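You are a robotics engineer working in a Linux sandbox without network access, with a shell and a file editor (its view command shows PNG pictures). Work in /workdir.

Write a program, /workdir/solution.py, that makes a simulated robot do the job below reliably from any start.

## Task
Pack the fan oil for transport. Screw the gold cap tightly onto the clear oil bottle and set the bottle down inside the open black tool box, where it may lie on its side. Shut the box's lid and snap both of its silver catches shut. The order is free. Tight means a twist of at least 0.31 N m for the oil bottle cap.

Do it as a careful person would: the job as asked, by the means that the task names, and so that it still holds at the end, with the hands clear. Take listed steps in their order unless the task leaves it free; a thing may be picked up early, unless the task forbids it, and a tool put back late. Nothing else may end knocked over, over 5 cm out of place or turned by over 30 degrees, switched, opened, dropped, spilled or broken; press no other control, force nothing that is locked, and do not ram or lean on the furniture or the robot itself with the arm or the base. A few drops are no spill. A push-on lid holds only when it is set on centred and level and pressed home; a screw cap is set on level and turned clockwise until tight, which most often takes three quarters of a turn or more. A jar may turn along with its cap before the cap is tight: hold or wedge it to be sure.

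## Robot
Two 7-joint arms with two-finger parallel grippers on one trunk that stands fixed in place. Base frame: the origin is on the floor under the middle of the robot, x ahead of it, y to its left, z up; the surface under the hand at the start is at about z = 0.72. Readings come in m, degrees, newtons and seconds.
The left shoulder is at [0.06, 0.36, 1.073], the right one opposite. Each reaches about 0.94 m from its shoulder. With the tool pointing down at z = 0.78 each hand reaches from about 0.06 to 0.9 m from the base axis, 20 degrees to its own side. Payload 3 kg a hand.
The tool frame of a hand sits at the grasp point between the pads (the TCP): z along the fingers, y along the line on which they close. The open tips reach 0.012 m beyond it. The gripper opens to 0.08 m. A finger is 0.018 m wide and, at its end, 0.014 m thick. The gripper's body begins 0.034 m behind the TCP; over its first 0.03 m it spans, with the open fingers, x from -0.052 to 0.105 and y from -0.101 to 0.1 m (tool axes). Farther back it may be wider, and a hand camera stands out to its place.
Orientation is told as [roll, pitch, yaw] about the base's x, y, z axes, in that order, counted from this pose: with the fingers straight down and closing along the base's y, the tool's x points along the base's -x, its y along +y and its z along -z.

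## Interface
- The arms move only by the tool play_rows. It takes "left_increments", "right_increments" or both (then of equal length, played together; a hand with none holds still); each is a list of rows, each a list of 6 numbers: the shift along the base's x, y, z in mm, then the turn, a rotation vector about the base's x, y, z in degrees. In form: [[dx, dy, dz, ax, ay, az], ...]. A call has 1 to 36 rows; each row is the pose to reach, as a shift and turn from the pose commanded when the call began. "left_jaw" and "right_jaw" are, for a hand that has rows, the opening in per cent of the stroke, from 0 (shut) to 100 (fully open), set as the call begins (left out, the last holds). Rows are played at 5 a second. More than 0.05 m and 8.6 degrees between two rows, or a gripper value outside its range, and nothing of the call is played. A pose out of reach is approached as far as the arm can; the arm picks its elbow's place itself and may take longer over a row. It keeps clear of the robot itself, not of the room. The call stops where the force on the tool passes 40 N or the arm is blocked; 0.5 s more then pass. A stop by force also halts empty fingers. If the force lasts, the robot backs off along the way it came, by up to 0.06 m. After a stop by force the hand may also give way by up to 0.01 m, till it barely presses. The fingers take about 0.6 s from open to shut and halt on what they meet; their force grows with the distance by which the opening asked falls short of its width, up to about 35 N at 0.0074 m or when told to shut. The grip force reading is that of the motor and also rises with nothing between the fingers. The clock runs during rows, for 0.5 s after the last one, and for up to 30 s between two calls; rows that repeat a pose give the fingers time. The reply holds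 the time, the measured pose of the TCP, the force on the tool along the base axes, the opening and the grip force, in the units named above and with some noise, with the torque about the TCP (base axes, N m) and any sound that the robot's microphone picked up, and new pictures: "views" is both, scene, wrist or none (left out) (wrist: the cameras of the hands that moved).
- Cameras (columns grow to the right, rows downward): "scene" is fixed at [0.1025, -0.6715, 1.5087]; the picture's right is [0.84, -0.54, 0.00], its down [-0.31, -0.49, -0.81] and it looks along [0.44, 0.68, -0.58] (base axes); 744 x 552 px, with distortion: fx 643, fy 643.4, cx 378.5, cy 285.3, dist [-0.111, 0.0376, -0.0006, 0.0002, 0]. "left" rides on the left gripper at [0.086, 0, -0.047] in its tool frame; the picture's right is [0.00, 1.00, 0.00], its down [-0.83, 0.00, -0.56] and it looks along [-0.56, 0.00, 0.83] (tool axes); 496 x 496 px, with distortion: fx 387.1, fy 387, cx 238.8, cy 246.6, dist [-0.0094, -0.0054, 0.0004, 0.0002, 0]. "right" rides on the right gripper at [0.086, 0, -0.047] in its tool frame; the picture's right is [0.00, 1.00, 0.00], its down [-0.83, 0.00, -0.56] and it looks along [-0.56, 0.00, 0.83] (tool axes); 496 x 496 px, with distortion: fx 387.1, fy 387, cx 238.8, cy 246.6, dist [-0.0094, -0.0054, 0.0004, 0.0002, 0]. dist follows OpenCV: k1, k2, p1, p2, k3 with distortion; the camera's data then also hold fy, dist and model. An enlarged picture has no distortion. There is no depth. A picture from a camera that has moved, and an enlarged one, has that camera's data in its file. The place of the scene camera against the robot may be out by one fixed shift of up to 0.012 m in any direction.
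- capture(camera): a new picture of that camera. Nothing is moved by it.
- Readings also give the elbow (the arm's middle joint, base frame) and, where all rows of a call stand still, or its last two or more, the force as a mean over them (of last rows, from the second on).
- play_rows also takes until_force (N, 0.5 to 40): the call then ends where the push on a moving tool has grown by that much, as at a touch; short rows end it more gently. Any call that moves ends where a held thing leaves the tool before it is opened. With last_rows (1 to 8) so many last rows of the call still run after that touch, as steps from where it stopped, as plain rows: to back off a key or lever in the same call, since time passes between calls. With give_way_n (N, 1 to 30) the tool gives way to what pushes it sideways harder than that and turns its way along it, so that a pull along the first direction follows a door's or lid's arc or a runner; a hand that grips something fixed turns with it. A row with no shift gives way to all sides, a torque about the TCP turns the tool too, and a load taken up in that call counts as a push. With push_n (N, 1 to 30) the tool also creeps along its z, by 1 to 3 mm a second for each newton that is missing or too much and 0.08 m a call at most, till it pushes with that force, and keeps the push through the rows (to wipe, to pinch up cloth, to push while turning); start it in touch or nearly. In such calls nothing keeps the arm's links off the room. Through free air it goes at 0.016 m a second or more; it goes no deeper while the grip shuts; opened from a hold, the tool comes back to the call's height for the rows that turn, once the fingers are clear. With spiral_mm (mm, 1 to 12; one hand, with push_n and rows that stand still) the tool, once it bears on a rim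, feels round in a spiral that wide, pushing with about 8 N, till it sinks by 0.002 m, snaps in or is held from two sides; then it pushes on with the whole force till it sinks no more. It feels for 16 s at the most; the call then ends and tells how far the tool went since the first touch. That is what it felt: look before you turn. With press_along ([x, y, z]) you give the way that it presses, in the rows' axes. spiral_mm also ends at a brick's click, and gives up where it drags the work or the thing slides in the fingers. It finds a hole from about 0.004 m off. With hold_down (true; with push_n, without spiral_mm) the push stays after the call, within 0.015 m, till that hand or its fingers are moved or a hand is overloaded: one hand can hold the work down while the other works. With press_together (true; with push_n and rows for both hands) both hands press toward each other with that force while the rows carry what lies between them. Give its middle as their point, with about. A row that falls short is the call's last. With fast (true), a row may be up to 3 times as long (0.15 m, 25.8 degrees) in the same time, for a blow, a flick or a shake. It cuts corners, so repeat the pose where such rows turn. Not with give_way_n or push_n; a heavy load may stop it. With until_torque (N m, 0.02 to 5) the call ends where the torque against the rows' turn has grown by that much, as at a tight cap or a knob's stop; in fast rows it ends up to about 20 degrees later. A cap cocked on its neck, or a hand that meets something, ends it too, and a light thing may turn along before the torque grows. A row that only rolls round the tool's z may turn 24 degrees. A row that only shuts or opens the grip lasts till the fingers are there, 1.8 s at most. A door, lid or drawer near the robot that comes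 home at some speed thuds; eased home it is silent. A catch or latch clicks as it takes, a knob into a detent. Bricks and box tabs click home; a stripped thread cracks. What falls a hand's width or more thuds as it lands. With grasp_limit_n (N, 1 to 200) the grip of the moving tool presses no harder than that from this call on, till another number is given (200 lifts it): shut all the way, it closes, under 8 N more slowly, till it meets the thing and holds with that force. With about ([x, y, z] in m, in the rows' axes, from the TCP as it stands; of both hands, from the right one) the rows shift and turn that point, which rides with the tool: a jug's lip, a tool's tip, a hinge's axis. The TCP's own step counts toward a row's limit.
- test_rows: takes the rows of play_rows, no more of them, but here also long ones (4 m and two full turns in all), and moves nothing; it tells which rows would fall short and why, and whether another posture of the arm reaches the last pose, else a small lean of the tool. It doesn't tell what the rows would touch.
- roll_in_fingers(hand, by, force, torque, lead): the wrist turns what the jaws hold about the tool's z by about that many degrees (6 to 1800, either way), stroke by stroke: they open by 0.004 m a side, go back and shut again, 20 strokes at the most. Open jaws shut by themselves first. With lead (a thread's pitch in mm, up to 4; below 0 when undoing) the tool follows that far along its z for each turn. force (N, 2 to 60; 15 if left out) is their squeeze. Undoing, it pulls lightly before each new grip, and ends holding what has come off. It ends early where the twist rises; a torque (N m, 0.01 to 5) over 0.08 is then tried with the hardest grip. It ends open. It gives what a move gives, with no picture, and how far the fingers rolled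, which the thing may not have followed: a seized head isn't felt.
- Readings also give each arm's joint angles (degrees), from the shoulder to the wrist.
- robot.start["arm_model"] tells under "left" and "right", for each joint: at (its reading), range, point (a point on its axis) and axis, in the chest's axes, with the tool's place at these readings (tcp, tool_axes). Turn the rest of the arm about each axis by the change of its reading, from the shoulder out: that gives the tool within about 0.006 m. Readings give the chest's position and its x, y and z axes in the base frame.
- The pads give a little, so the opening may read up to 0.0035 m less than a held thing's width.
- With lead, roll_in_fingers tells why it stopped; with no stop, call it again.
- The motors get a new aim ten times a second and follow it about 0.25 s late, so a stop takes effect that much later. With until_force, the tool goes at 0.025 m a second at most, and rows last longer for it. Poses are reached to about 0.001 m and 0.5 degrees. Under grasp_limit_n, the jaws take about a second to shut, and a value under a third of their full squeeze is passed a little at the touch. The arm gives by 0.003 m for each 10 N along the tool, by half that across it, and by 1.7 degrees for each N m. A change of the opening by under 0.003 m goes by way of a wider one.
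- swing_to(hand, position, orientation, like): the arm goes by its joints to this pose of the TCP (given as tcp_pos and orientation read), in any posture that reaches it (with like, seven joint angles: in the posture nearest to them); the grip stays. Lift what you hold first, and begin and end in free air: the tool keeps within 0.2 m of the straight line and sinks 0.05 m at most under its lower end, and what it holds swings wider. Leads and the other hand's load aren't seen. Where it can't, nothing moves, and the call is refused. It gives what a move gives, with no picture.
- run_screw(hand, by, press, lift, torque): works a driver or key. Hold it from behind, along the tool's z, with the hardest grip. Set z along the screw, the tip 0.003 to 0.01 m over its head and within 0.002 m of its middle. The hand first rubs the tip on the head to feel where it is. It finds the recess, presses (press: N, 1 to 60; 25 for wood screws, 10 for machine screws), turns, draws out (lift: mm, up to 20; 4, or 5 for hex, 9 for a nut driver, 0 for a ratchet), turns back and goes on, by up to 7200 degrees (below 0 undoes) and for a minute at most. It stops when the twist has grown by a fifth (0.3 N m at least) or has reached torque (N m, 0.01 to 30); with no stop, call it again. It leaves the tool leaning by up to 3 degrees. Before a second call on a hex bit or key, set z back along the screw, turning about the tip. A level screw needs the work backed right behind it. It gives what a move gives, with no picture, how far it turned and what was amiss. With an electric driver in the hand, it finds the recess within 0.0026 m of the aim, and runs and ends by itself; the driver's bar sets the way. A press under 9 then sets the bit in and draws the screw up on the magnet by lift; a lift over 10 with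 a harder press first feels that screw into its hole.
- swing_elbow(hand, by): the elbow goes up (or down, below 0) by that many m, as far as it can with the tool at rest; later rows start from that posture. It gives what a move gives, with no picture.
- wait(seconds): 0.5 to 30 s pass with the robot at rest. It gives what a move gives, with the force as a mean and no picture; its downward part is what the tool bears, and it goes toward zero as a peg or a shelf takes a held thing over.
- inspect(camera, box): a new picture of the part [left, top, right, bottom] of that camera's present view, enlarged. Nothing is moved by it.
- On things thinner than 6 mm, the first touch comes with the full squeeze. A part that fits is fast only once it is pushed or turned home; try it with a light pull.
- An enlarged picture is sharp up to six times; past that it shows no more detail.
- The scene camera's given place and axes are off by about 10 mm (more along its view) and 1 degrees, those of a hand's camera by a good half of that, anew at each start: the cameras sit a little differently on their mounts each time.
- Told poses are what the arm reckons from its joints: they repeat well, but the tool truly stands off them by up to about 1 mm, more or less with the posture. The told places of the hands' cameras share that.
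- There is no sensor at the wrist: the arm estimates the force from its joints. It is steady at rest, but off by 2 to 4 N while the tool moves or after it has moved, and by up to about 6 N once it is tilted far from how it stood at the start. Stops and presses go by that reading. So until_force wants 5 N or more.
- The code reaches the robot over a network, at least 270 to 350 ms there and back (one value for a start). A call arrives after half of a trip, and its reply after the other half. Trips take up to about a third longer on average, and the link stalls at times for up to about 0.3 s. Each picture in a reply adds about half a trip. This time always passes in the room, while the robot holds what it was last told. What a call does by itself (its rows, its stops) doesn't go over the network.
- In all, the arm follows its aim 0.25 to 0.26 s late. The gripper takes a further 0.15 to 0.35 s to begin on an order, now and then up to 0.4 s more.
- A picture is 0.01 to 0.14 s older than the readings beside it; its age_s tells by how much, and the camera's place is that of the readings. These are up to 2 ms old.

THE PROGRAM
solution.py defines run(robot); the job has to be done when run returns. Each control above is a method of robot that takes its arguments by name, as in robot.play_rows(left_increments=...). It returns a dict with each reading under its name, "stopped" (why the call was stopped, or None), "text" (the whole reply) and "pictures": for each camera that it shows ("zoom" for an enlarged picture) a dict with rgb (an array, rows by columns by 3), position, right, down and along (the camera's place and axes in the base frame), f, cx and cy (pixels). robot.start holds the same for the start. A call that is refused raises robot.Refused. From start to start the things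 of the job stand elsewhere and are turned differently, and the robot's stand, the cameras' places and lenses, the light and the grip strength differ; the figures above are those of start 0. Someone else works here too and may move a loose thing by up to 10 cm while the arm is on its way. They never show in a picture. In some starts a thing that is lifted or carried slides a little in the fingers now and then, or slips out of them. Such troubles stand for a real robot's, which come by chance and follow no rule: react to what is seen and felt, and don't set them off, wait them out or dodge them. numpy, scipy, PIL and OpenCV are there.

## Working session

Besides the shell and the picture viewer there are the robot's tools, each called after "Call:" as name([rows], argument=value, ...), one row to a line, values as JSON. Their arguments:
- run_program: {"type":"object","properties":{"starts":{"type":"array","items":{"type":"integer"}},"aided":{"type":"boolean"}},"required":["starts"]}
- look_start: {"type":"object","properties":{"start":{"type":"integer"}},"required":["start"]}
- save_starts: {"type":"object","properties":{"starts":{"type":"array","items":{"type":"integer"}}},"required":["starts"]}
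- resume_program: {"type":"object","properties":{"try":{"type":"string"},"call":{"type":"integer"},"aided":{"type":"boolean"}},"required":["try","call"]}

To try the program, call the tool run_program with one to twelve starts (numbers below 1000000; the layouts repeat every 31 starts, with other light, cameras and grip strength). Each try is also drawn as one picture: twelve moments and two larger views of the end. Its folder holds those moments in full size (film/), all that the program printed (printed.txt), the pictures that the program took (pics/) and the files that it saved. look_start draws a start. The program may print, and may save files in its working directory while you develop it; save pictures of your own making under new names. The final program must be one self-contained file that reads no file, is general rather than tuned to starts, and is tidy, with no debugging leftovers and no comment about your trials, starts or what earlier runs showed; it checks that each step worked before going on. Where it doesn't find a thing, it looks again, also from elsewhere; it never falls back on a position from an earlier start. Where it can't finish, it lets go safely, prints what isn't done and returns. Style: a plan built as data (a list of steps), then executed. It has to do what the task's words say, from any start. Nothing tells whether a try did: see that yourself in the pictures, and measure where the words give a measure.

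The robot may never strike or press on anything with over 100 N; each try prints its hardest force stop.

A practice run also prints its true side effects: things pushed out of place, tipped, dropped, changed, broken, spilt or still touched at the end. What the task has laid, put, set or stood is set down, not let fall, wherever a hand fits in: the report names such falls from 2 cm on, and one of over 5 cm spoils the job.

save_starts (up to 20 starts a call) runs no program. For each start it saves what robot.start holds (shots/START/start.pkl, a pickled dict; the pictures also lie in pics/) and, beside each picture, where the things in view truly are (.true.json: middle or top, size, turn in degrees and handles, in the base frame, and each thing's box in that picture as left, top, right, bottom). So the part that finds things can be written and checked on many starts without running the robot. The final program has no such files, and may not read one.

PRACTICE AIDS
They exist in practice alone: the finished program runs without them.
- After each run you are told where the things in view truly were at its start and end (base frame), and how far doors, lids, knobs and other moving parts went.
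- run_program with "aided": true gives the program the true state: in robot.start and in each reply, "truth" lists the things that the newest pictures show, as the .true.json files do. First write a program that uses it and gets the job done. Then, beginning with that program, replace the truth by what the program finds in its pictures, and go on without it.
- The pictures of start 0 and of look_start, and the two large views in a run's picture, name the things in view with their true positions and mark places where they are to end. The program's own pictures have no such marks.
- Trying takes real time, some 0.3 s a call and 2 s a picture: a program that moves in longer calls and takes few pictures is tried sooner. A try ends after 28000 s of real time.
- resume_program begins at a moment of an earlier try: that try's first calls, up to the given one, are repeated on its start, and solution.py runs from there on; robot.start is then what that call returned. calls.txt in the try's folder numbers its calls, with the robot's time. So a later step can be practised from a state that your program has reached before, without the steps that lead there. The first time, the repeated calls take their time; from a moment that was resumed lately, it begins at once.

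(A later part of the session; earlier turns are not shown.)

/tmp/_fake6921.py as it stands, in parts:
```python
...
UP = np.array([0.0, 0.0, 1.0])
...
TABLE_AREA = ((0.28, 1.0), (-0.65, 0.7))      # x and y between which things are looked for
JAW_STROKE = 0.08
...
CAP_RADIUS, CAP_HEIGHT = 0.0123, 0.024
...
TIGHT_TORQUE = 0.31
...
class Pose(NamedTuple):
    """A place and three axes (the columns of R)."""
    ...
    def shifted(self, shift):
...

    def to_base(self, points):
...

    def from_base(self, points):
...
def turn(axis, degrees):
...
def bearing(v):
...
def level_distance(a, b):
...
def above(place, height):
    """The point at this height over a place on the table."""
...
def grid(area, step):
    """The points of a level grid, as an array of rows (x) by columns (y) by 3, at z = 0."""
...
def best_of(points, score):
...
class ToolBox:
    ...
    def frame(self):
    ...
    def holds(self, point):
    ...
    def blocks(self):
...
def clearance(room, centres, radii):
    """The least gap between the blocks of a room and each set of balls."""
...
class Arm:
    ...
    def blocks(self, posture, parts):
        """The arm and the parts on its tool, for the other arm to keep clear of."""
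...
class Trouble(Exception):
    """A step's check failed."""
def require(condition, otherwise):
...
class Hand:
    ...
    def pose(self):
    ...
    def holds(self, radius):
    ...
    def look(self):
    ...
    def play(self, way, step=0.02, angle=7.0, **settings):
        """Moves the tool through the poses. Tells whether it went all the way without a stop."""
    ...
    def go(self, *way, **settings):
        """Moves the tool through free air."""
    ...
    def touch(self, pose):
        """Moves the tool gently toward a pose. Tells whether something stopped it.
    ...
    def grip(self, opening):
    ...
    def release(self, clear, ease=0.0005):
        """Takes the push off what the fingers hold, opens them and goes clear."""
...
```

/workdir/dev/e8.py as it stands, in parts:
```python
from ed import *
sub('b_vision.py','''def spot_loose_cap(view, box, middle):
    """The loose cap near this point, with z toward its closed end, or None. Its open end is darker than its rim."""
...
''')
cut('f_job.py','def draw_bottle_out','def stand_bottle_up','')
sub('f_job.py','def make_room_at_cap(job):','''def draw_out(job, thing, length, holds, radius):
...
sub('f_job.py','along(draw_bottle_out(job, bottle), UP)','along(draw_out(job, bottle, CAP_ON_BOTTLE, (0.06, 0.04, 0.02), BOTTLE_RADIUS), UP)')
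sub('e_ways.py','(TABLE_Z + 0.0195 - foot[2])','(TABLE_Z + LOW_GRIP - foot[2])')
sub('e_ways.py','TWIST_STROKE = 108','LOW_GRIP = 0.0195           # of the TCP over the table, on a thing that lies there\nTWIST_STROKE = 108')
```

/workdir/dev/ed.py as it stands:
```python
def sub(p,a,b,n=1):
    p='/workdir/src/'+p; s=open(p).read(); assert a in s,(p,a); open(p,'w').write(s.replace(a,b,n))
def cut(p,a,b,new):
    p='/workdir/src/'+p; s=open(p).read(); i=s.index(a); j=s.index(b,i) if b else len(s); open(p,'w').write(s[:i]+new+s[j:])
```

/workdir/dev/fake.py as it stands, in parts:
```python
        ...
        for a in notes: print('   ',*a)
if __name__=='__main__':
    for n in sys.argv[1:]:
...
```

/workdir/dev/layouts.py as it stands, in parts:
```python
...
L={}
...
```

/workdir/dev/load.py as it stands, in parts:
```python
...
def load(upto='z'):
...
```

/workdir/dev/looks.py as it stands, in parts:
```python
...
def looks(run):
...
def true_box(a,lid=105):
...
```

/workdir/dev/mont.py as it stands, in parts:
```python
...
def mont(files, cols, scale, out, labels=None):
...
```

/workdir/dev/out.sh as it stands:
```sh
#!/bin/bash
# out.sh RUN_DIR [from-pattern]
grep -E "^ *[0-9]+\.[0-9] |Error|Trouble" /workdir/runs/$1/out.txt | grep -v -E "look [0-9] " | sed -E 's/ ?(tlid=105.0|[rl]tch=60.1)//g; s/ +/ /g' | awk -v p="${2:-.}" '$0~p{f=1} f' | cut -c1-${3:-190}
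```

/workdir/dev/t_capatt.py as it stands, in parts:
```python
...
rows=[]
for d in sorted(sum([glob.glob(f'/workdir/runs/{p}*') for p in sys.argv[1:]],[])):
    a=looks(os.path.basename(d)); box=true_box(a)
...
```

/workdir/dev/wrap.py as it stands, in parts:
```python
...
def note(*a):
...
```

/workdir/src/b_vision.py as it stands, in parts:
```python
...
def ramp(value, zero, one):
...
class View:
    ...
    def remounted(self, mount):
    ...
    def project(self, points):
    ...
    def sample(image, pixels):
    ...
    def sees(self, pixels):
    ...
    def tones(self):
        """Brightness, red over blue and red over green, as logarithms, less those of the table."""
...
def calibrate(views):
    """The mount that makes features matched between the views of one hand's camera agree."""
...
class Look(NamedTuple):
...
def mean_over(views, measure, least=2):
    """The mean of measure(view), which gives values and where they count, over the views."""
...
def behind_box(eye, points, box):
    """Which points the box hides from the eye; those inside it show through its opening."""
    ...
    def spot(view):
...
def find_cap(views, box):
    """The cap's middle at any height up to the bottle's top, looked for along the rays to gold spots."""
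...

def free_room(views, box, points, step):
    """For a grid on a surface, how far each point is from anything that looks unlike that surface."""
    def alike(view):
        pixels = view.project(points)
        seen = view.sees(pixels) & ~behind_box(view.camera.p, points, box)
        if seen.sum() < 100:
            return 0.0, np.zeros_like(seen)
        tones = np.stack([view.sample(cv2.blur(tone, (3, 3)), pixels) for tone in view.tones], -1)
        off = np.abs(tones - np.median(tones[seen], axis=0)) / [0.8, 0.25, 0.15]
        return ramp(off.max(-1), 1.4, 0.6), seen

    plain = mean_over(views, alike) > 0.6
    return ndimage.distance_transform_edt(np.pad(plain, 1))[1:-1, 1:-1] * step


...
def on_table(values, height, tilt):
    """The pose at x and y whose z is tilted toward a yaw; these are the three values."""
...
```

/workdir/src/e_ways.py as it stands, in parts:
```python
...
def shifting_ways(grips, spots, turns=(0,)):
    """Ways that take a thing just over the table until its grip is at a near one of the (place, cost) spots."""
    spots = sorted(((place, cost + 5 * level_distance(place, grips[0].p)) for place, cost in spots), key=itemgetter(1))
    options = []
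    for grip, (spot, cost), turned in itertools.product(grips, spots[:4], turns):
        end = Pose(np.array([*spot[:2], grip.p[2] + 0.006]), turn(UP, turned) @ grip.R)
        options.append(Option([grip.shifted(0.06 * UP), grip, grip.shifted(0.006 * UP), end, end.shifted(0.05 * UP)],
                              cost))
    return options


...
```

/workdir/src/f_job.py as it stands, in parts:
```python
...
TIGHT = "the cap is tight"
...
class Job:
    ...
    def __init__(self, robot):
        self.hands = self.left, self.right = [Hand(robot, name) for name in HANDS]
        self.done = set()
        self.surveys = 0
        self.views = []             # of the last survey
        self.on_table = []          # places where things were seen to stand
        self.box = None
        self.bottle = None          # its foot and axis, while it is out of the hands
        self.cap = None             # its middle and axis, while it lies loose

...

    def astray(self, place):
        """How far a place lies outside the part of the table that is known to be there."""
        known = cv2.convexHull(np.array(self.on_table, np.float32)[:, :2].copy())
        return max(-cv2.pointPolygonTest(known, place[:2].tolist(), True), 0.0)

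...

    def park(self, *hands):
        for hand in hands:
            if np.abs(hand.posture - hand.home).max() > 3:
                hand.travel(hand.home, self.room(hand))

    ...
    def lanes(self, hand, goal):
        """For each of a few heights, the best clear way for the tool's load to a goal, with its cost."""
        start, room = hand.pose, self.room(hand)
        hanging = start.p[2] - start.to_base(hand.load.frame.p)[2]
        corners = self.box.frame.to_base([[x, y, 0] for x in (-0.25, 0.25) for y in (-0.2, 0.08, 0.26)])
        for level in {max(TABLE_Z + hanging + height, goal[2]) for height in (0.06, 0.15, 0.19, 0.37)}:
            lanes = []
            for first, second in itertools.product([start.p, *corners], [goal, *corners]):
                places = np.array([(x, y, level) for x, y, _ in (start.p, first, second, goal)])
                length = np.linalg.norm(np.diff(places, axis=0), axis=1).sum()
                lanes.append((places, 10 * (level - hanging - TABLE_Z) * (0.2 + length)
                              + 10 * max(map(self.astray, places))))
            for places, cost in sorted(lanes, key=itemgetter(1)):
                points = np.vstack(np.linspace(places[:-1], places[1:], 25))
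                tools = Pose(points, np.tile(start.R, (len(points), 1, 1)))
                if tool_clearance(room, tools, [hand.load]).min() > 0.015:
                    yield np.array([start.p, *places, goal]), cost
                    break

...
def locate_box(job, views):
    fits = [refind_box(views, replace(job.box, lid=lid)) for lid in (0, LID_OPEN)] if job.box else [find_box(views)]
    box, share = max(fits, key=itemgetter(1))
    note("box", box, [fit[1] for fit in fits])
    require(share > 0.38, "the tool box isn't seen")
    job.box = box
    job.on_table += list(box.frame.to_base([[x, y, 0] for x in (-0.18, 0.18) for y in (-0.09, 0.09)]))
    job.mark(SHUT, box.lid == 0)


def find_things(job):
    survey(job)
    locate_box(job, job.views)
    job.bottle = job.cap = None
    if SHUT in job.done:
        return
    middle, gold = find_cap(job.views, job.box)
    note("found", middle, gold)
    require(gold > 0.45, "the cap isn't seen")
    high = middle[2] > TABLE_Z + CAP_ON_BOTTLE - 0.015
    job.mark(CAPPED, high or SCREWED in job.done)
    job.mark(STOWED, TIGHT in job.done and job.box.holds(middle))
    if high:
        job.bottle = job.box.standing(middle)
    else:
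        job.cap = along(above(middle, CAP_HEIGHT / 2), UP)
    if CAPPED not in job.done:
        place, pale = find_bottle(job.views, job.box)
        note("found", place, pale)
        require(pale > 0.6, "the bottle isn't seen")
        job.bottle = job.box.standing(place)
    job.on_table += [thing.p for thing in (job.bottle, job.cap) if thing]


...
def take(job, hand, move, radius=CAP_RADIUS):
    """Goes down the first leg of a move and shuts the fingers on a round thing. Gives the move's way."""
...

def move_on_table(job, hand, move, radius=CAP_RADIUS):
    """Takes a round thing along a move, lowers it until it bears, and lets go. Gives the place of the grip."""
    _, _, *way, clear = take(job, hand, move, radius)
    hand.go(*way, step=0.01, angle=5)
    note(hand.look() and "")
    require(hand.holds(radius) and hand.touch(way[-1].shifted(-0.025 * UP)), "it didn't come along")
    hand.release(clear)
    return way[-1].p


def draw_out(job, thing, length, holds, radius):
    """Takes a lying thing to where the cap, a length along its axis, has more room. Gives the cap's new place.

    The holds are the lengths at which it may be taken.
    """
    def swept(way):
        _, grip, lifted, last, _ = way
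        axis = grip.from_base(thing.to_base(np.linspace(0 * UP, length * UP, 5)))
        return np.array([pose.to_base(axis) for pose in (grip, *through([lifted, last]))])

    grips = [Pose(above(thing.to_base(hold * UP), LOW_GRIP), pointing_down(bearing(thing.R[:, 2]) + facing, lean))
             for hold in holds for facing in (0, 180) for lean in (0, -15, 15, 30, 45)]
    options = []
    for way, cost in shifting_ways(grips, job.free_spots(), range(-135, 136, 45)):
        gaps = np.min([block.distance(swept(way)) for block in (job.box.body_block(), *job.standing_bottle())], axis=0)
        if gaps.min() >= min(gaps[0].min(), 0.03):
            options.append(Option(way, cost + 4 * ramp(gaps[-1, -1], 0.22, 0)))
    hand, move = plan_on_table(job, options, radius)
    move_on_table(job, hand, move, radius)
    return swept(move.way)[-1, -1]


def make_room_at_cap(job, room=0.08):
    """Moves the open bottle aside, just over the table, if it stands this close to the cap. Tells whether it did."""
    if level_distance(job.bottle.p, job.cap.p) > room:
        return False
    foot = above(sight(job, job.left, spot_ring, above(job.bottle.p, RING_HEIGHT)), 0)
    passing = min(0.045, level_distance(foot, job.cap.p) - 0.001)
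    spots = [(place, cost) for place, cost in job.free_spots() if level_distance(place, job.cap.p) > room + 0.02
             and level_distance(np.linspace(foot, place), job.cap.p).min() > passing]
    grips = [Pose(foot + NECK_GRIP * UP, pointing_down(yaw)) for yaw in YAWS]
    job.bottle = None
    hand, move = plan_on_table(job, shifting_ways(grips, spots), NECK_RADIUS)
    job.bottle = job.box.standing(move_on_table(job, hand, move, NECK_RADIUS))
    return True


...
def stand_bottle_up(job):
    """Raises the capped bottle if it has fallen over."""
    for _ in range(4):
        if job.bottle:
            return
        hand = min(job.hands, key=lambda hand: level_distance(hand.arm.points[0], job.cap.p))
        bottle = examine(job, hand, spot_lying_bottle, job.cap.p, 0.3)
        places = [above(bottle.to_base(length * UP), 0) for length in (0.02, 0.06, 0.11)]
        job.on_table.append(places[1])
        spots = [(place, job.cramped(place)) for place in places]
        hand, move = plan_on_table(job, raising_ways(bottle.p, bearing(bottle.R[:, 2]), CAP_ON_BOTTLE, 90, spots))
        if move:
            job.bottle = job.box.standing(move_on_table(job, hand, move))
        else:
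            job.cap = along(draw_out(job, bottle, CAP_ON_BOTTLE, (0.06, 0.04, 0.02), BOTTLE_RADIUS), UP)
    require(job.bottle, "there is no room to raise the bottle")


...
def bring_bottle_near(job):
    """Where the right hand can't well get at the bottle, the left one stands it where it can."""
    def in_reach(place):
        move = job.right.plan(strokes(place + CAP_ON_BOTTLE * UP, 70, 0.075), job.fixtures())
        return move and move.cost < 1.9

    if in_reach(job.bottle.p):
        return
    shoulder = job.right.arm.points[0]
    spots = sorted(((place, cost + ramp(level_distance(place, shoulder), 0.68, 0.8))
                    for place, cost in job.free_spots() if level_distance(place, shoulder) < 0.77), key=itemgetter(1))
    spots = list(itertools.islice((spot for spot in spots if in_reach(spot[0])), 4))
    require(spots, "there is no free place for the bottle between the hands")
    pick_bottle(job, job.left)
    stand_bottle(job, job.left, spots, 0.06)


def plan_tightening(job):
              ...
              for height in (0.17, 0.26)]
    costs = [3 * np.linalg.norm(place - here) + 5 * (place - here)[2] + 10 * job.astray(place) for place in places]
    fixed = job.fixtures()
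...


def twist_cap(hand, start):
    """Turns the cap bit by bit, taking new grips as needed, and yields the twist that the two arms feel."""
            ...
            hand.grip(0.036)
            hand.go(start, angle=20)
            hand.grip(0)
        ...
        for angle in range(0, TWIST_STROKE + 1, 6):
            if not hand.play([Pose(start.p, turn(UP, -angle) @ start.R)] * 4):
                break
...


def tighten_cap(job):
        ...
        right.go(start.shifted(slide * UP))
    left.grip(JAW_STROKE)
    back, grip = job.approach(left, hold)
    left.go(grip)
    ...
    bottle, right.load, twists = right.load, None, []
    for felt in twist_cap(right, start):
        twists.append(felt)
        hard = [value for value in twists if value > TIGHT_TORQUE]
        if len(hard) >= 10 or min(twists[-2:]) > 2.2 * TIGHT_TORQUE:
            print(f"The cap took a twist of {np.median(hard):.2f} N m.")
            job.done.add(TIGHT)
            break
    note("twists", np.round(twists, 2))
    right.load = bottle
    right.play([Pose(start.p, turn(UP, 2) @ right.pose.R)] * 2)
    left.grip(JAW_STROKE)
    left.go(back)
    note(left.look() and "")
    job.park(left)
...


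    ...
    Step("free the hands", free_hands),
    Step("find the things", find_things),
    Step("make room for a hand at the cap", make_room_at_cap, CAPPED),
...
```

```bash
cd /workdir/dev && for s in 1551 1554; do echo == $s; ./out.sh 029_start$s "TEST DROP" | awk '/that the cap stands/{f=1} /STEP free the|STEP screw/{f=0} f' | grep -v -E "posture off| fit |seat|carr|STEP|hollow" | cut -c1-170 | head -26; done
```

```text
== 1551
 197.4 look 27 call 106 l [0.5401 0.0299 0.8507] 0.0426 bottle[0.5, -0.068, 0.786]y0.0t0 le cap[0.563, 0.018, 0.732]y-99.0t90 
 197.4 on table [0.5638 0.0184 0.732 ] [-0.9801 0.1985 0. ] 1 0.8667
 201.1 look 28 call 108 l [ 0.5408 -0.0002 0.8512] 0.0426 bottle[0.5, -0.068, 0.786]y0.0t0 le cap[0.563, 0.018, 0.732]y-99.0t90 
 201.1 on table [0.5641 0.0183 0.732 ] [ 0.9786 -0.2059 0. ] 1 0.9111
 204.1 look 29 call 110 l [0.5386 0.024 0.8512] 0.0426 bottle[0.5, -0.068, 0.786]y0.0t0 le cap[0.563, 0.018, 0.732]y-99.0t90 
 204.1 on table [0.5638 0.0181 0.732 ] [-0.9871 0.1598 0. ] 1 0.9333
 204.1 hands [None,None]
 209.9 look 30 call 114 l [ 0.4999 -0.0699 0.9 ] 0.0426 bottle[0.5, -0.068, 0.786]y0.0t0 le cap[0.563, 0.018, 0.732]y-99.0t90 
 209.9 spot ring [ 0.4996 -0.0674] 0.8611
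 215.3 look 31 call 116 l [ 0.5008 -0.0703 0.9006] 0.0426 bottle[0.5, -0.068, 0.786]y0.0t0 le cap[0.563, 0.018, 0.732]y-99.0t90 
 215.3 spot ring [ 0.5013 -0.0683] 0.9097
 215.3 bias [ 0.001 -0.0002] [ 0.5003 -0.0682 0.83 ]
 215.3 hands [2.138,2.162]
 230.7 take [0. 0.0004 0.0004] 0.0185
 233.4 look 32 call 127 l [ 0.4598 -0.1303 0.854 ] 0.0185 bottle[0.459, -0.129, 0.792]y0.0t1 le cap[0.563, 0.018, 0.732]y-99.0t90 
 236.3 TROUBLE it didn't come along 
== 1554
 191.0 look 27 call 105 l [0.5495 0.1885 0.8512] 0.042 bottle[0.538, 0.27, 0.786]y169.0t0 le cap[0.57, 0.174, 0.732]y177.0t180 
 191.0 on table [0.5701 0.1742 0.732 ] [0. 0. 1.] 1 0.7292
 194.5 look 28 call 107 l [0.5495 0.1587 0.8507] 0.042 bottle[0.538, 0.27, 0.786]y169.0t0 le cap[0.57, 0.174, 0.732]y177.0t180 
 194.5 on table [0.5698 0.173 0.732 ] [0. 0. 1.] 0.9938 0.7708
 194.5 hands [None,None]
 202.4 look 29 call 110 l [0.5397 0.2699 0.8996] 0.042 bottle[0.538, 0.27, 0.786]y169.0t0 le cap[0.57, 0.174, 0.732]y177.0t180 
 202.4 spot ring [0.5385 0.2707] 0.7205
 207.7 look 30 call 112 l [0.5405 0.2707 0.9005] 0.042 bottle[0.538, 0.27, 0.786]y169.0t0 le cap[0.57, 0.174, 0.732]y177.0t180 
 207.7 spot ring [0.5376 0.2687] 0.7
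 207.7 bias [0.0012 0. ] [0.5385 0.2695 0.83 ]
 207.7 hands [None,None]
 210.2 TROUBLE the left hand can't get there 
 261.1 look 39 call 143 l [0.5497 0.1898 0.8512] 0.069 bottle[0.538, 0.27, 0.786]y169.0t0 le cap[0.57, 0.174, 0.732]y177.0t180 
 261.1 on table [0.5697 0.1739 0.732 ] [0. 0. 1.] 1 0.7917
 264.3 look 40 call 145 l [0.5459 0.1685 0.8511] 0.069 bottle[0.538, 0.27, 0.786]y169.0t0 le cap[0.57, 0.174, 0.732]y177.0t180 
 264.3 on table [0.5695 0.1729 0.732 ] [0. 0. 1.] 0.9971 0.7292
 264.3 hands [None,None]
 272.5 look 41 call 149 l [0.5398 0.2701 0.8998] 0.069 bottle[0.538, 0.27, 0.786]y169.0t0 le cap[0.57, 0.174, 0.732]y177.0t180 
 272.5 spot ring [0.5376 0.2691] 0.6937
 277.9 look 42 call 151 l [0.5399 0.2701 0.8999] 0.069 bottle[0.538, 0.27, 0.786]y169.0t0 le cap[0.57, 0.174, 0.732]y177.0t180 
 277.9 spot ring [0.5388 0.2707] 0.7125
 277.9 bias [0.0011 0. ] [0.5385 0.2696 0.83 ]
 277.9 hands [None,None]
 280.4 TROUBLE the left hand can't get there 
 343.1 look 53 call 185 l [0.5514 0.1876 0.851 ] 0.069 bottle[0.538, 0.27, 0.786]y169.0t0 le cap[0.57, 0.174, 0.732]y177.0t180 
 343.1 on table [0.5696 0.1739 0.732 ] [0. 0. 1.] 1 0.7917
```

View /workdir/runs/029_start1551/film.png

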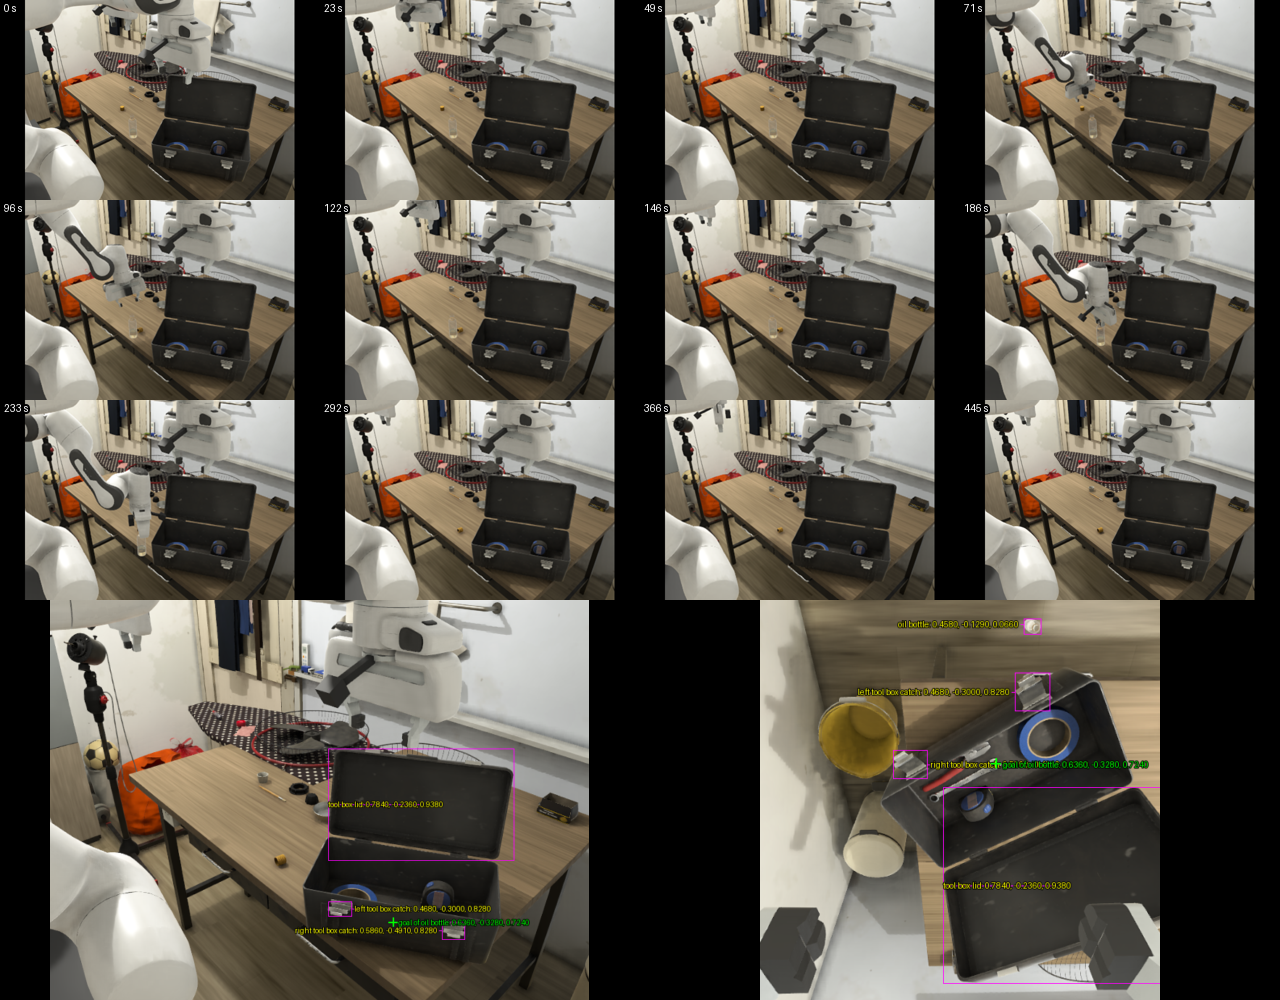

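```bash
cd /workdir/dev && cat load.py; cat > t_edge.py <<'EOF'
from looks import *
import glob,os
S.note=lambda *a:None
def surveys(pre):
    for d in sorted(sum([glob.glob(f'/workdir/runs/{p}*') for p in pre],[])):
        a=looks(os.path.basename(d)); m={v.hand:v.mount for v in a}; out=[]
        for v in a:
            if not v.step.startswith('find the'): break
            out.append(v)
        for h in m:
            if not m[h].any(): m[h]=S.calibrate([v for v in out if v.hand==h])
        T={}
        for v in out: T.update(v.T)
        yield os.path.basename(d),[v.remounted(m[v.hand]) for v in out],true_box(a),T
if __name__=='__main__':
  ims=[]
  for name,views,box,T in surveys(sys.argv[1:]):
    P=S.grid(((0.2,1.1),(-0.75,0.8)),0.004)+S.above((0,0),0)
    def col(v):
        px=v.project(P); seen=v.sees(px)&~S.behind_box(v.camera.p,P,box)
        return np.stack([v.sample(v.rgb[...,c].astype(np.float32),px) for c in (2,1,0)],-1),seen[...,None]
    im=S.mean_over(views,col,1).astype(np.uint8)[::-1,::-1].copy()
    cv2.putText(im,name,(5,15),0,0.5,(0,255,255),1); ims.append(im)
  mont(ims,3,1,'/workdir/pics/edge_ortho.png')
EOF
python3 t_edge.py 026 027
```

```text
import glob,sys,types,pickle,time
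import numpy as np, cv2
def load(upto='z'):
    src=''.join(open(f).read() for f in sorted(glob.glob('/workdir/src/[a-z]_*.py')) if f.split('/')[-1][0]<=upto)
    open('/tmp/_sol.py','w').write(src)
    sys.path.insert(0,'/tmp'); sys.modules.pop('_sol',None); sys.dont_write_bytecode=True
    import _sol; return _sol
```

View /workdir/pics/edge_ortho.png

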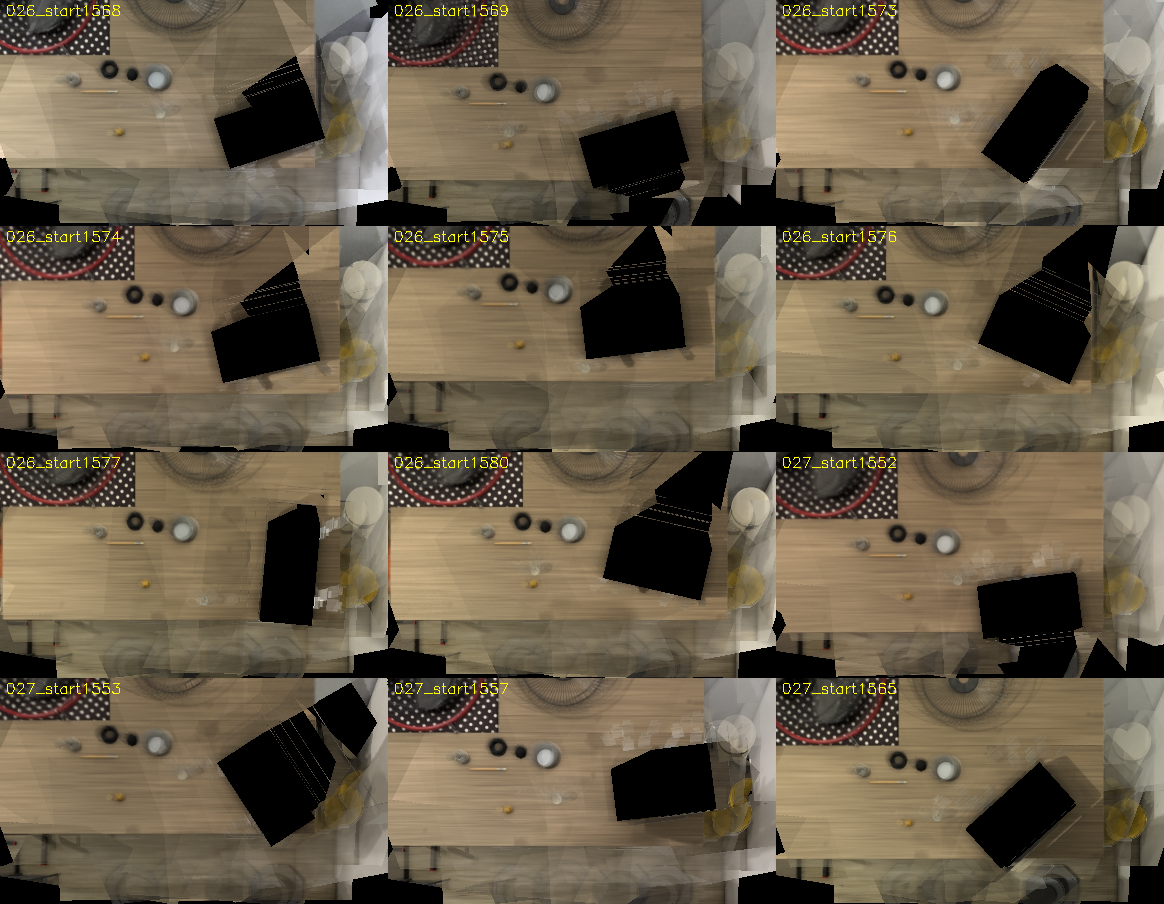

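```bash
cd /workdir/dev && cat > e9.py <<'EOF'
from ed import *
sub('b_vision.py','def free_room(','''def find_table_edge(views, box):
    """A frame on the table's near edge, with x onto the table: the line across which the views turn warmer."""
    def best_line(yaw):
        points = grid(((0.2, 0.65), (-0.3, 0.6)), 0.004) @ turn(UP, yaw).T + above((0, 0), 0)

        def warming(view):
            pixels = view.project(points)
            seen = view.sees(pixels) & ~behind_box(view.camera.p, points, box)
            warmth = view.sample(view.tones[1] + view.tones[2], pixels)
            return np.clip((warmth[2:] - warmth[:-2]) / 0.1, -1, 1), seen[2:] & seen[:-2]

        line, clearness = best_of(points[1:-1], mean_over(views, warming).mean(1))
        return Pose(line[0], turn(UP, yaw)), clearness

    return max(map(best_line, np.arange(-15, 15.1, 1.5)), key=itemgetter(1))


def free_room(''')
EOF
python3 e9.py; cat > t_edge2.py <<'EOF'
from t_edge import *
seen=set()
for name,views,box,T in surveys(sys.argv[1:]):
    t=time.time(); e,c=S.find_table_edge(views,box)
    cap=T.get('oil bottle cap',{}).get('centre',(0,0,0))
    print(name[-4:],'%.3f %.0f c%.2f cap%.3f bot%.3f'%(-e.from_base([0,0,0])[0],S.bearing(e.R[:,0]),c,e.from_base(cap)[0],e.from_base(T['oil bottle']['centre'])[0]),end=' | ',flush=True)
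print(time.time()-t)
EOF
(python3 t_edge2.py 026 027 028 > /tmp/a.txt 2>&1 & python3 t_edge2.py 019 018 017 > /tmp/b.txt 2>&1; wait; cat /tmp/a.txt /tmp/b.txt)
```

```text
1568 0.428 0 c0.69 cap-0.428 bot0.220 | 1569 0.380 0 c0.50 cap-0.380 bot0.191 | 1573 0.428 0 c0.51 cap-0.428 bot0.196 | 1574 0.428 0 c0.74 cap-0.428 bot0.187 | 1575 0.476 0 c0.61 cap-0.476 bot0.056 | 1576 0.428 0 c0.80 cap-0.428 bot0.114 | 1577 0.428 0 c0.68 cap-0.428 bot0.077 | 1580 0.428 0 c0.70 cap-0.428 bot0.198 | 1552 0.380 0 c0.49 cap-0.380 bot0.205 | 1553 0.476 0 c0.51 cap-0.476 bot0.237 | 1557 0.428 0 c0.74 cap-0.428 bot0.187 | 1565 0.380 0 c0.63 cap-0.380 bot0.169 | 1551 0.476 0 c0.54 cap-0.476 bot0.036 | 1554 0.428 0 c0.51 cap-0.428 bot0.068 | 1562 0.380 0 c0.61 cap-0.380 bot0.075 | 1564 0.476 0 c0.59 cap-0.476 bot0.067 | 3.1128549575805664
art1 0.476 0 c0.56 cap-0.476 bot0.036 | rt10 0.428 0 c0.58 cap-0.428 bot0.090 | rt14 0.476 0 c0.49 cap-0.476 bot0.067 | rt19 0.380 0 c0.50 cap-0.380 bot0.191 | rt27 0.428 0 c0.58 cap-0.428 bot0.077 | art6 0.428 0 c0.65 cap-0.428 bot0.231 | 1002 0.428 0 c0.56 cap-0.428 bot0.090 | 1003 0.428 0 c0.74 cap-0.428 bot0.074 | 1012 0.476 0 c0.57 cap-0.476 bot0.041 | 1013 0.380 0 c0.63 cap-0.380 bot0.212 | 1014 0.576 0 c0.55 cap-0.576 bot0.032 | 1020 0.376 0 c0.66 cap-0.376 bot0.098 | 1021 0.428 0 c0.70 cap-0.428 bot0.117 | 1022 0.428 0 c0.72 cap-0.428 bot0.198 | 1242 0.380 0 c0.52 cap-0.380 bot0.205 | 1245 0.428 0 c0.63 cap-0.428 bot0.083 | 1248 0.476 0 c0.60 cap-0.476 bot0.127 | 1249 0.428 0 c0.76 cap-0.428 bot0.198 | 1252 0.380 0 c0.54 cap-0.380 bot0.075 | 1253 0.428 0 c0.66 cap-0.428 bot0.070 | 1255 0.380 0 c0.61 cap-0.380 bot0.169 | 1256 0.376 0 c0.60 cap-0.376 bot0.111 | 1257 0.428 0 c0.80 cap-0.428 bot0.122 | 1262 0.572 0 c0.60 cap-0.572 bot0.036 | 1269 0.428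 0 c0.73 cap-0.428 bot0.117 | 1270 0.428 0 c0.76 cap-0.428 bot0.198 | 3.814335823059082
```

```bash
cd /workdir/dev && python3 - <<'EOF'
from ed import *
sub('b_vision.py','grid(((0.2, 0.65), (-0.3, 0.6)), 0.004) @','grid(((0.2, 0.7), (-0.3, 0.6)), 0.004)[:, ::4] @')
EOF
cat > t_edge3.py <<'EOF'
from t_edge import *
ims=[]
for name,views,box,T in surveys(sys.argv[1:]):
    sc=[]; bo=S.best_of
    def spy(p,s): sc.append(s); return bo(p,s)
    S.best_of=spy; e,c=S.find_table_edge(views,box); S.best_of=bo
    s=sc[10].copy(); i=s.argmax(); s[max(i-5,0):i+6]=0
    print(name,'%.3f %.2f second %.2f at %.3f'%(e.p[0],c,s.max(),0.204+0.004*s.argmax()))
    P=S.grid(((0.2,1.1),(-0.75,0.8)),0.004)+S.above((0,0),0)
    def col(v):
        px=v.project(P); seen=v.sees(px)&~S.behind_box(v.camera.p,P,box)
        return np.stack([v.sample(v.rgb[...,c].astype(np.float32),px) for c in (2,1,0)],-1),seen[...,None]
    im=S.mean_over(views,col,1).astype(np.uint8); im[int(round((e.p[0]-0.2)/0.004)),::12]=(0,0,255)
    ims.append(im[::-1,::-1].copy())
mont(ims,3,1,'/workdir/pics/edge_ortho2.png')
EOF
python3 t_edge3.py 018_start1014 017_start1262 027_start1552
```

```text
018_start1014 0.576 0.53 second 0.12 at 0.356
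027_start1552 0.380 0.49 second 0.27 at 0.676
```

View /workdir/pics/edge_ortho2.png

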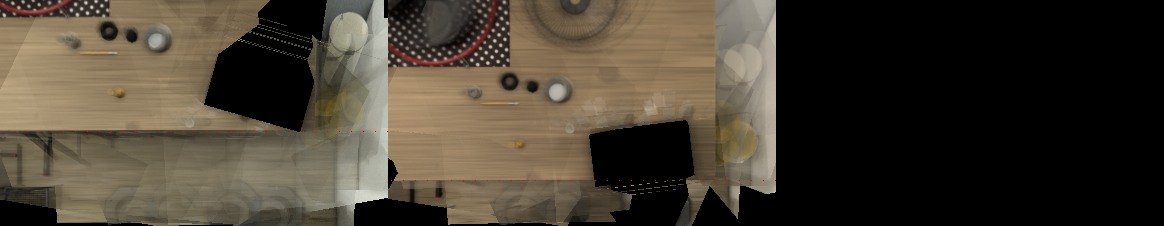

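```bash
cd /workdir/dev && cat > e10.py <<'EOF'
from ed import *
sub('b_vision.py','grid(((0.2, 0.7), (-0.3, 0.6)), 0.004)','grid(((0.2, box.x), (-0.3, 0.6)), 0.004)')
sub('b_vision.py','''    """A frame on the table's near edge, with x onto the table: the line across which the views turn warmer."""
''','''    """A frame on the table's near edge, with x onto the table, and how clearly the views turn warmer across it."""
''')
sub('f_job.py','''        self.on_table = []          # places where things were seen to stand
''','''        self.edge = None            # of the table
''')
cut('f_job.py','    def astray(self','    def park(self','''    def near_edge(self, place):
        """A cost for having a thing near the table's edge or beyond it."""
        return 10 * max(0.15 - self.edge.from_base(place)[0], 0.0)

    def cramped(self, place):
        """A cost for standing the bottle near the box or near the table's edge."""
        gap = clearance(self.box.blocks(), place + np.outer([0.1, 0.2, 0.3], UP), 0)
        fits = min(gap, self.edge.from_base(place)[0]) > 0.035
        return ramp(gap, 0.16, 0.03) + self.near_edge(place) if fits else np.inf

    def free_spots(self, near):
        """Places on the table round this one where a thing can be put, each with a cost."""
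        places = grid(TABLE_AREA, 0.01) + above((0, 0), 0)
        free = free_room(self.views, self.box, places + 0.005 * UP, 0.01)
        spots = [(place, self.cramped(place) + ramp(room, 0.08, 0) + 3 * level_distance(place, near))
                 for place, room in zip(places[::2, ::2].reshape(-1, 3), free[::2, ::2].ravel())
                 if room > 0.035 and level_distance(place, near) < 0.4]
        return sorted((spot for spot in spots if np.isfinite(spot[1])), key=itemgetter(1))

''')
sub('f_job.py','''(0.2 + length)
                              + 10 * max(map(self.astray, places))))''','''(0.2 + length)
                              + max(map(self.near_edge, places))))''')
sub('f_job.py','''    job.on_table += list(box.frame.to_base([[x, y, 0] for x in (-0.18, 0.18) for y in (-0.09, 0.09)]))
''','')
sub('f_job.py','''    job.on_table += [thing.p for thing in (job.bottle, job.cap) if thing]
''','')
sub('f_job.py','''        return
    middle, gold = find_cap(job.views''','''        return
    job.edge, clearness = find_table_edge(job.views, job.box)
    note("edge", job.edge.p, bearing(job.edge.R[:, 0]), clearness)
    require(clearness > 0.25, "the table's edge isn't seen")
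    middle, gold = find_cap(job.views''')
sub('f_job.py','''        job.on_table.append(places[1])
''','')
sub('f_job.py','10 * job.astray(place)','job.near_edge(place)')
sub('f_job.py','shifting_ways(grips, job.free_spots(), range','shifting_ways(grips, job.free_spots(grips[0].p), range')
sub('f_job.py','job.free_spots() if level_distance(place, job.cap.p)','job.free_spots(foot) if level_distance(place, job.cap.p)')
sub('f_job.py','''    spots = sorted(((place, cost + ramp(level_distance(place, shoulder), 0.68, 0.8))
                    for place, cost in job.free_spots() if level_distance(place, shoulder) < 0.77), key=itemgetter(1))
    spots = list(itertools.islice((spot for spot in spots if in_reach(spot[0])), 4))
''','''    spots = [(place, cost + ramp(level_distance(place, shoulder), 0.68, 0.8))
             for place, cost in job.free_spots(job.bottle.p) if level_distance(place, shoulder) < 0.77]
    spots = list(itertools.islice((spot for spot in sorted(spots, key=itemgetter(1)) if in_reach(spot[0])), 4))
''')
sub('e_ways.py','''    """Ways that take a thing just over the table until its grip is at a near one of the (place, cost) spots."""
    spots = sorted(((place, cost + 5 * level_distance(place, grips[0].p)) for place, cost in spots), key=itemgetter(1))
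''','''    """Ways that take a thing just over the table until its grip is at one of the first (place, cost) spots."""
''')
cut('f_job.py','def move_on_table','def draw_out','''def move_on_table(job, hand, move, radius=CAP_RADIUS):
    """Takes a round thing along a move and lets go once it bears, or else takes it back. Gives the grip's place."""
    _, grip, *way, clear = take(job, hand, move, radius)
    if not (hand.play(way, step=0.01, angle=5) and hand.holds(radius) and hand.touch(way[-1].shifted(-0.025 * UP))):
        hand.play([pose.shifted(0.04 * UP) for pose in (hand.pose, grip)], step=0.01, angle=5)
        if hand.holds(radius):
            hand.touch(grip)
        raise Trouble("it couldn't be set down there")
    note(hand.look() and "")
    hand.release(clear)
    return way[-1].p


''')
sub('f_job.py','''    for felt in twist_cap(right, start):
        twists.append(felt)
        hard = [value for value in twists if value > TIGHT_TORQUE]
        if len(hard) >= 10 or min(twists[-2:]) > 2.2 * TIGHT_TORQUE:
            print(f"The cap took a twist of {np.median(hard):.2f} N m.")
            job.done.add(TIGHT)
            break
    note("twists", np.round(twists, 2))
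    right.load = bottle
    right.play([Pose(start.p, turn(UP, 2) @ right.pose.R)] * 2)
''','''    try:
        for felt in twist_cap(right, start):
            twists.append(felt)
            hard = [value for value in twists if value > TIGHT_TORQUE]
            if len(hard) >= 10 or min(twists[-2:]) > 2.2 * TIGHT_TORQUE:
                print(f"The cap took a twist of {np.median(hard):.2f} N m.")
                job.done.add(TIGHT)
                break
    finally:
        note("twists", np.round(twists, 2))
        right.load = bottle
        right.play([Pose(start.p, turn(UP, 2) @ right.pose.R)] * 5, right_jaw=0)
''')
EOF
python3 e10.py; grep -n "astray\|on_table\b" ../src/f_job.py | grep -v "plan_on\|move_on"; cat layouts.py; python3 - <<'EOF'
from layouts import L
for n in range(31): print(n,[round(x,3) for x in L[n].get('oil bottle cap',{}).get('centre',(0,0))[:2]],L[n]['oil bottle']['centre'][:2],end=' | ')
EOF
```

```text
import json,glob,numpy as np,pickle
L={}
for s in range(31):
    T={}
    for f in glob.glob(f'/workdir/shots/{s}/pics/*.true.json')+glob.glob(f'/workdir/shots/{s+31}/pics/*.true.json'):
        t=json.load(open(f)); t=t.get('things',t) if isinstance(t,dict) else t
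        for x in t: T.setdefault(x['name'],{}).update(x)
    L[s]=T
if __name__=='__main__':
    print(L[0].keys())
    for s,T in L.items():
        b=T.get('tool box',{}); c=b.get('top',b.get('centre'))
        if c is None: print(s,list(T)); continue
        yaw=np.radians(b['yaw']); out=np.array([np.sin(yaw),-np.cos(yaw)]); al=np.array([np.cos(yaw),np.sin(yaw)])
        d=[min(np.linalg.norm(c[:2]+out*0.17+al*a-np.array([.06,y])) for y in(.36,-.36)) for a in(-.112,.112)]
        print(s,c[:2],b['yaw'],np.round(d,2),T.get('oil bottle',{}).get('centre',[0,0])[:2],T.get('oil bottle cap',{}).get('centre',[0,0])[:2])
0 [0, 0] [0.566, 0.371] | 1 [0, 0] [0.512, 0.01] | 2 [0, 0] [0.585, 0.072] | 3 [0, 0] [0.713, 0.07] | 4 [0, 0] [0.496, 0.191] | 5 [0, 0] [0.511, 0.268] | 6 [0, 0] [0.659, 0.203] | 7 [0, 0] [0.615, 0.125] | 8 [0, 0] [0.603, 0.344] | 9 [0, 0] [0.626, 0.224] | 10 [0, 0] [0.518, 0.043] | 11 [0, 0] [0.502, 0.245] | 12 [0, 0] [0.455, 0.194] | 13 [0, 0] [0.498, 0.189] | 14 [0, 0] [0.543, 0.184] | 15 [0, 0] [0.549, 0.156] | 16 [0, 0] [0.487, 0.408] | 17 [0, 0] [0.55, 0.129] | 18 [0, 0] [0.648, 0.157] | 19 [0, 0] [0.571, 0.314] | 20 [0, 0] [0.517, 0.299] | 21 [0, 0] [0.592, 0.189] | 22 [0, 0] [0.608, 0.041] | 23 [0, 0] [0.624, 0.084] | 24 [0, 0] [0.615, 0.101] | 25 [0, 0] [0.532, 0.008] | 26 [0, 0] [0.542, 0.073] | 27 [0, 0] [0.505, -0.017] | 28 [0, 0] [0.474, -0.088] | 29 [0, 0] [0.545, 0.034] | 30 [0, 0] [0.626, 0.211] | 
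```

```bash
cd /workdir/dev && cat > e11.py <<'EOF'
from ed import *
cut('f_job.py','''    try:
        for felt in twist_cap''','''    left.grip(JAW_STROKE)
    left.go(back)''','''    for felt in twist_cap(right, start):
        twists.append(felt)
        hard = [value for value in twists if value > TIGHT_TORQUE]
        if len(hard) >= 10 or min(twists[-2:]) > 2.2 * TIGHT_TORQUE:
            print(f"The cap took a twist of {np.median(hard):.2f} N m.")
            job.done.add(TIGHT)
            break
    note("twists", np.round(twists, 2))
    right.load = bottle
    right.play([Pose(start.p, turn(UP, 2) @ right.pose.R)] * 2)
''')
sub('f_job.py','hand.go(start, angle=20)','hand.play([start], angle=20)')
sub('f_job.py','''            if not hand.play([Pose(start.p, turn(UP, -angle) @ start.R)] * 4):''','''            if not (hand.holds(CAP_RADIUS) and hand.play([Pose(start.p, turn(UP, -angle) @ start.R)] * 4)):''')
EOF
python3 e11.py; python3 - <<'EOF'
import glob,pickle,re
C={}
for d in sorted(glob.glob('/workdir/runs/*/looks.pkl')):
    n=int(re.findall(r'start(\d+)',d)[0])%31
    if n in C: continue
    for r in pickle.load(open(d,'rb')):
        T={t['name']:t for t in r['truth'] or []}
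        if 'oil bottle cap' in T:
            if T['oil bottle cap']['centre'][2]<0.74: C[n]=T['oil bottle cap']['centre'][:2]
            break
print(sorted(C.items()))
pickle.dump(C,open('caps.pkl','wb'))
EOF
grep -h -A1 "twists" ../runs/02[67]*/out.txt | head -0; python3 - <<'EOF'
import pickle
s=pickle.load(open('/workdir/shots/0/start.pkl','rb')); print([k for k in s])
EOF
```

```text
[(0, [0.57, 0.27]), (1, [0.62, 0.27]), (2, [0.52, 0.27]), (3, [0.62, 0.32]), (4, [0.57, 0.27]), (5, [0.57, 0.27]), (6, [0.57, 0.27]), (7, [0.57, 0.32]), (8, [0.62, 0.27]), (9, [0.57, 0.27]), (10, [0.57, 0.32]), (11, [0.57, 0.32]), (12, [0.52, 0.32]), (13, [0.57, 0.27]), (14, [0.62, 0.22]), (15, [0.52, 0.27]), (16, [0.52, 0.27]), (17, [0.57, 0.27]), (18, [0.57, 0.32]), (19, [0.52, 0.32]), (20, [0.62, 0.22]), (21, [0.52, 0.27]), (22, [0.72, 0.32]), (23, [0.57, 0.27]), (24, [0.57, 0.22]), (25, [0.62, 0.27]), (26, [0.57, 0.32]), (27, [0.57, 0.22]), (28, [0.52, 0.22]), (29, [0.57, 0.22]), (30, [0.57, 0.22])]
['stopped', 'text', 'time', 'left_tcp_pos', 'left_orientation', 'left_ft_force', 'left_ft_torque', 'left_width', 'left_grasp_force', 'left_joint angles', 'left_elbow', 'right_tcp_pos', 'right_orientation', 'right_ft_force', 'right_ft_torque', 'right_width', 'right_grasp_force', 'right_joint angles', 'right_elbow', 'chest position', 'chest axes', 'pictures', 'arm_model']
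```

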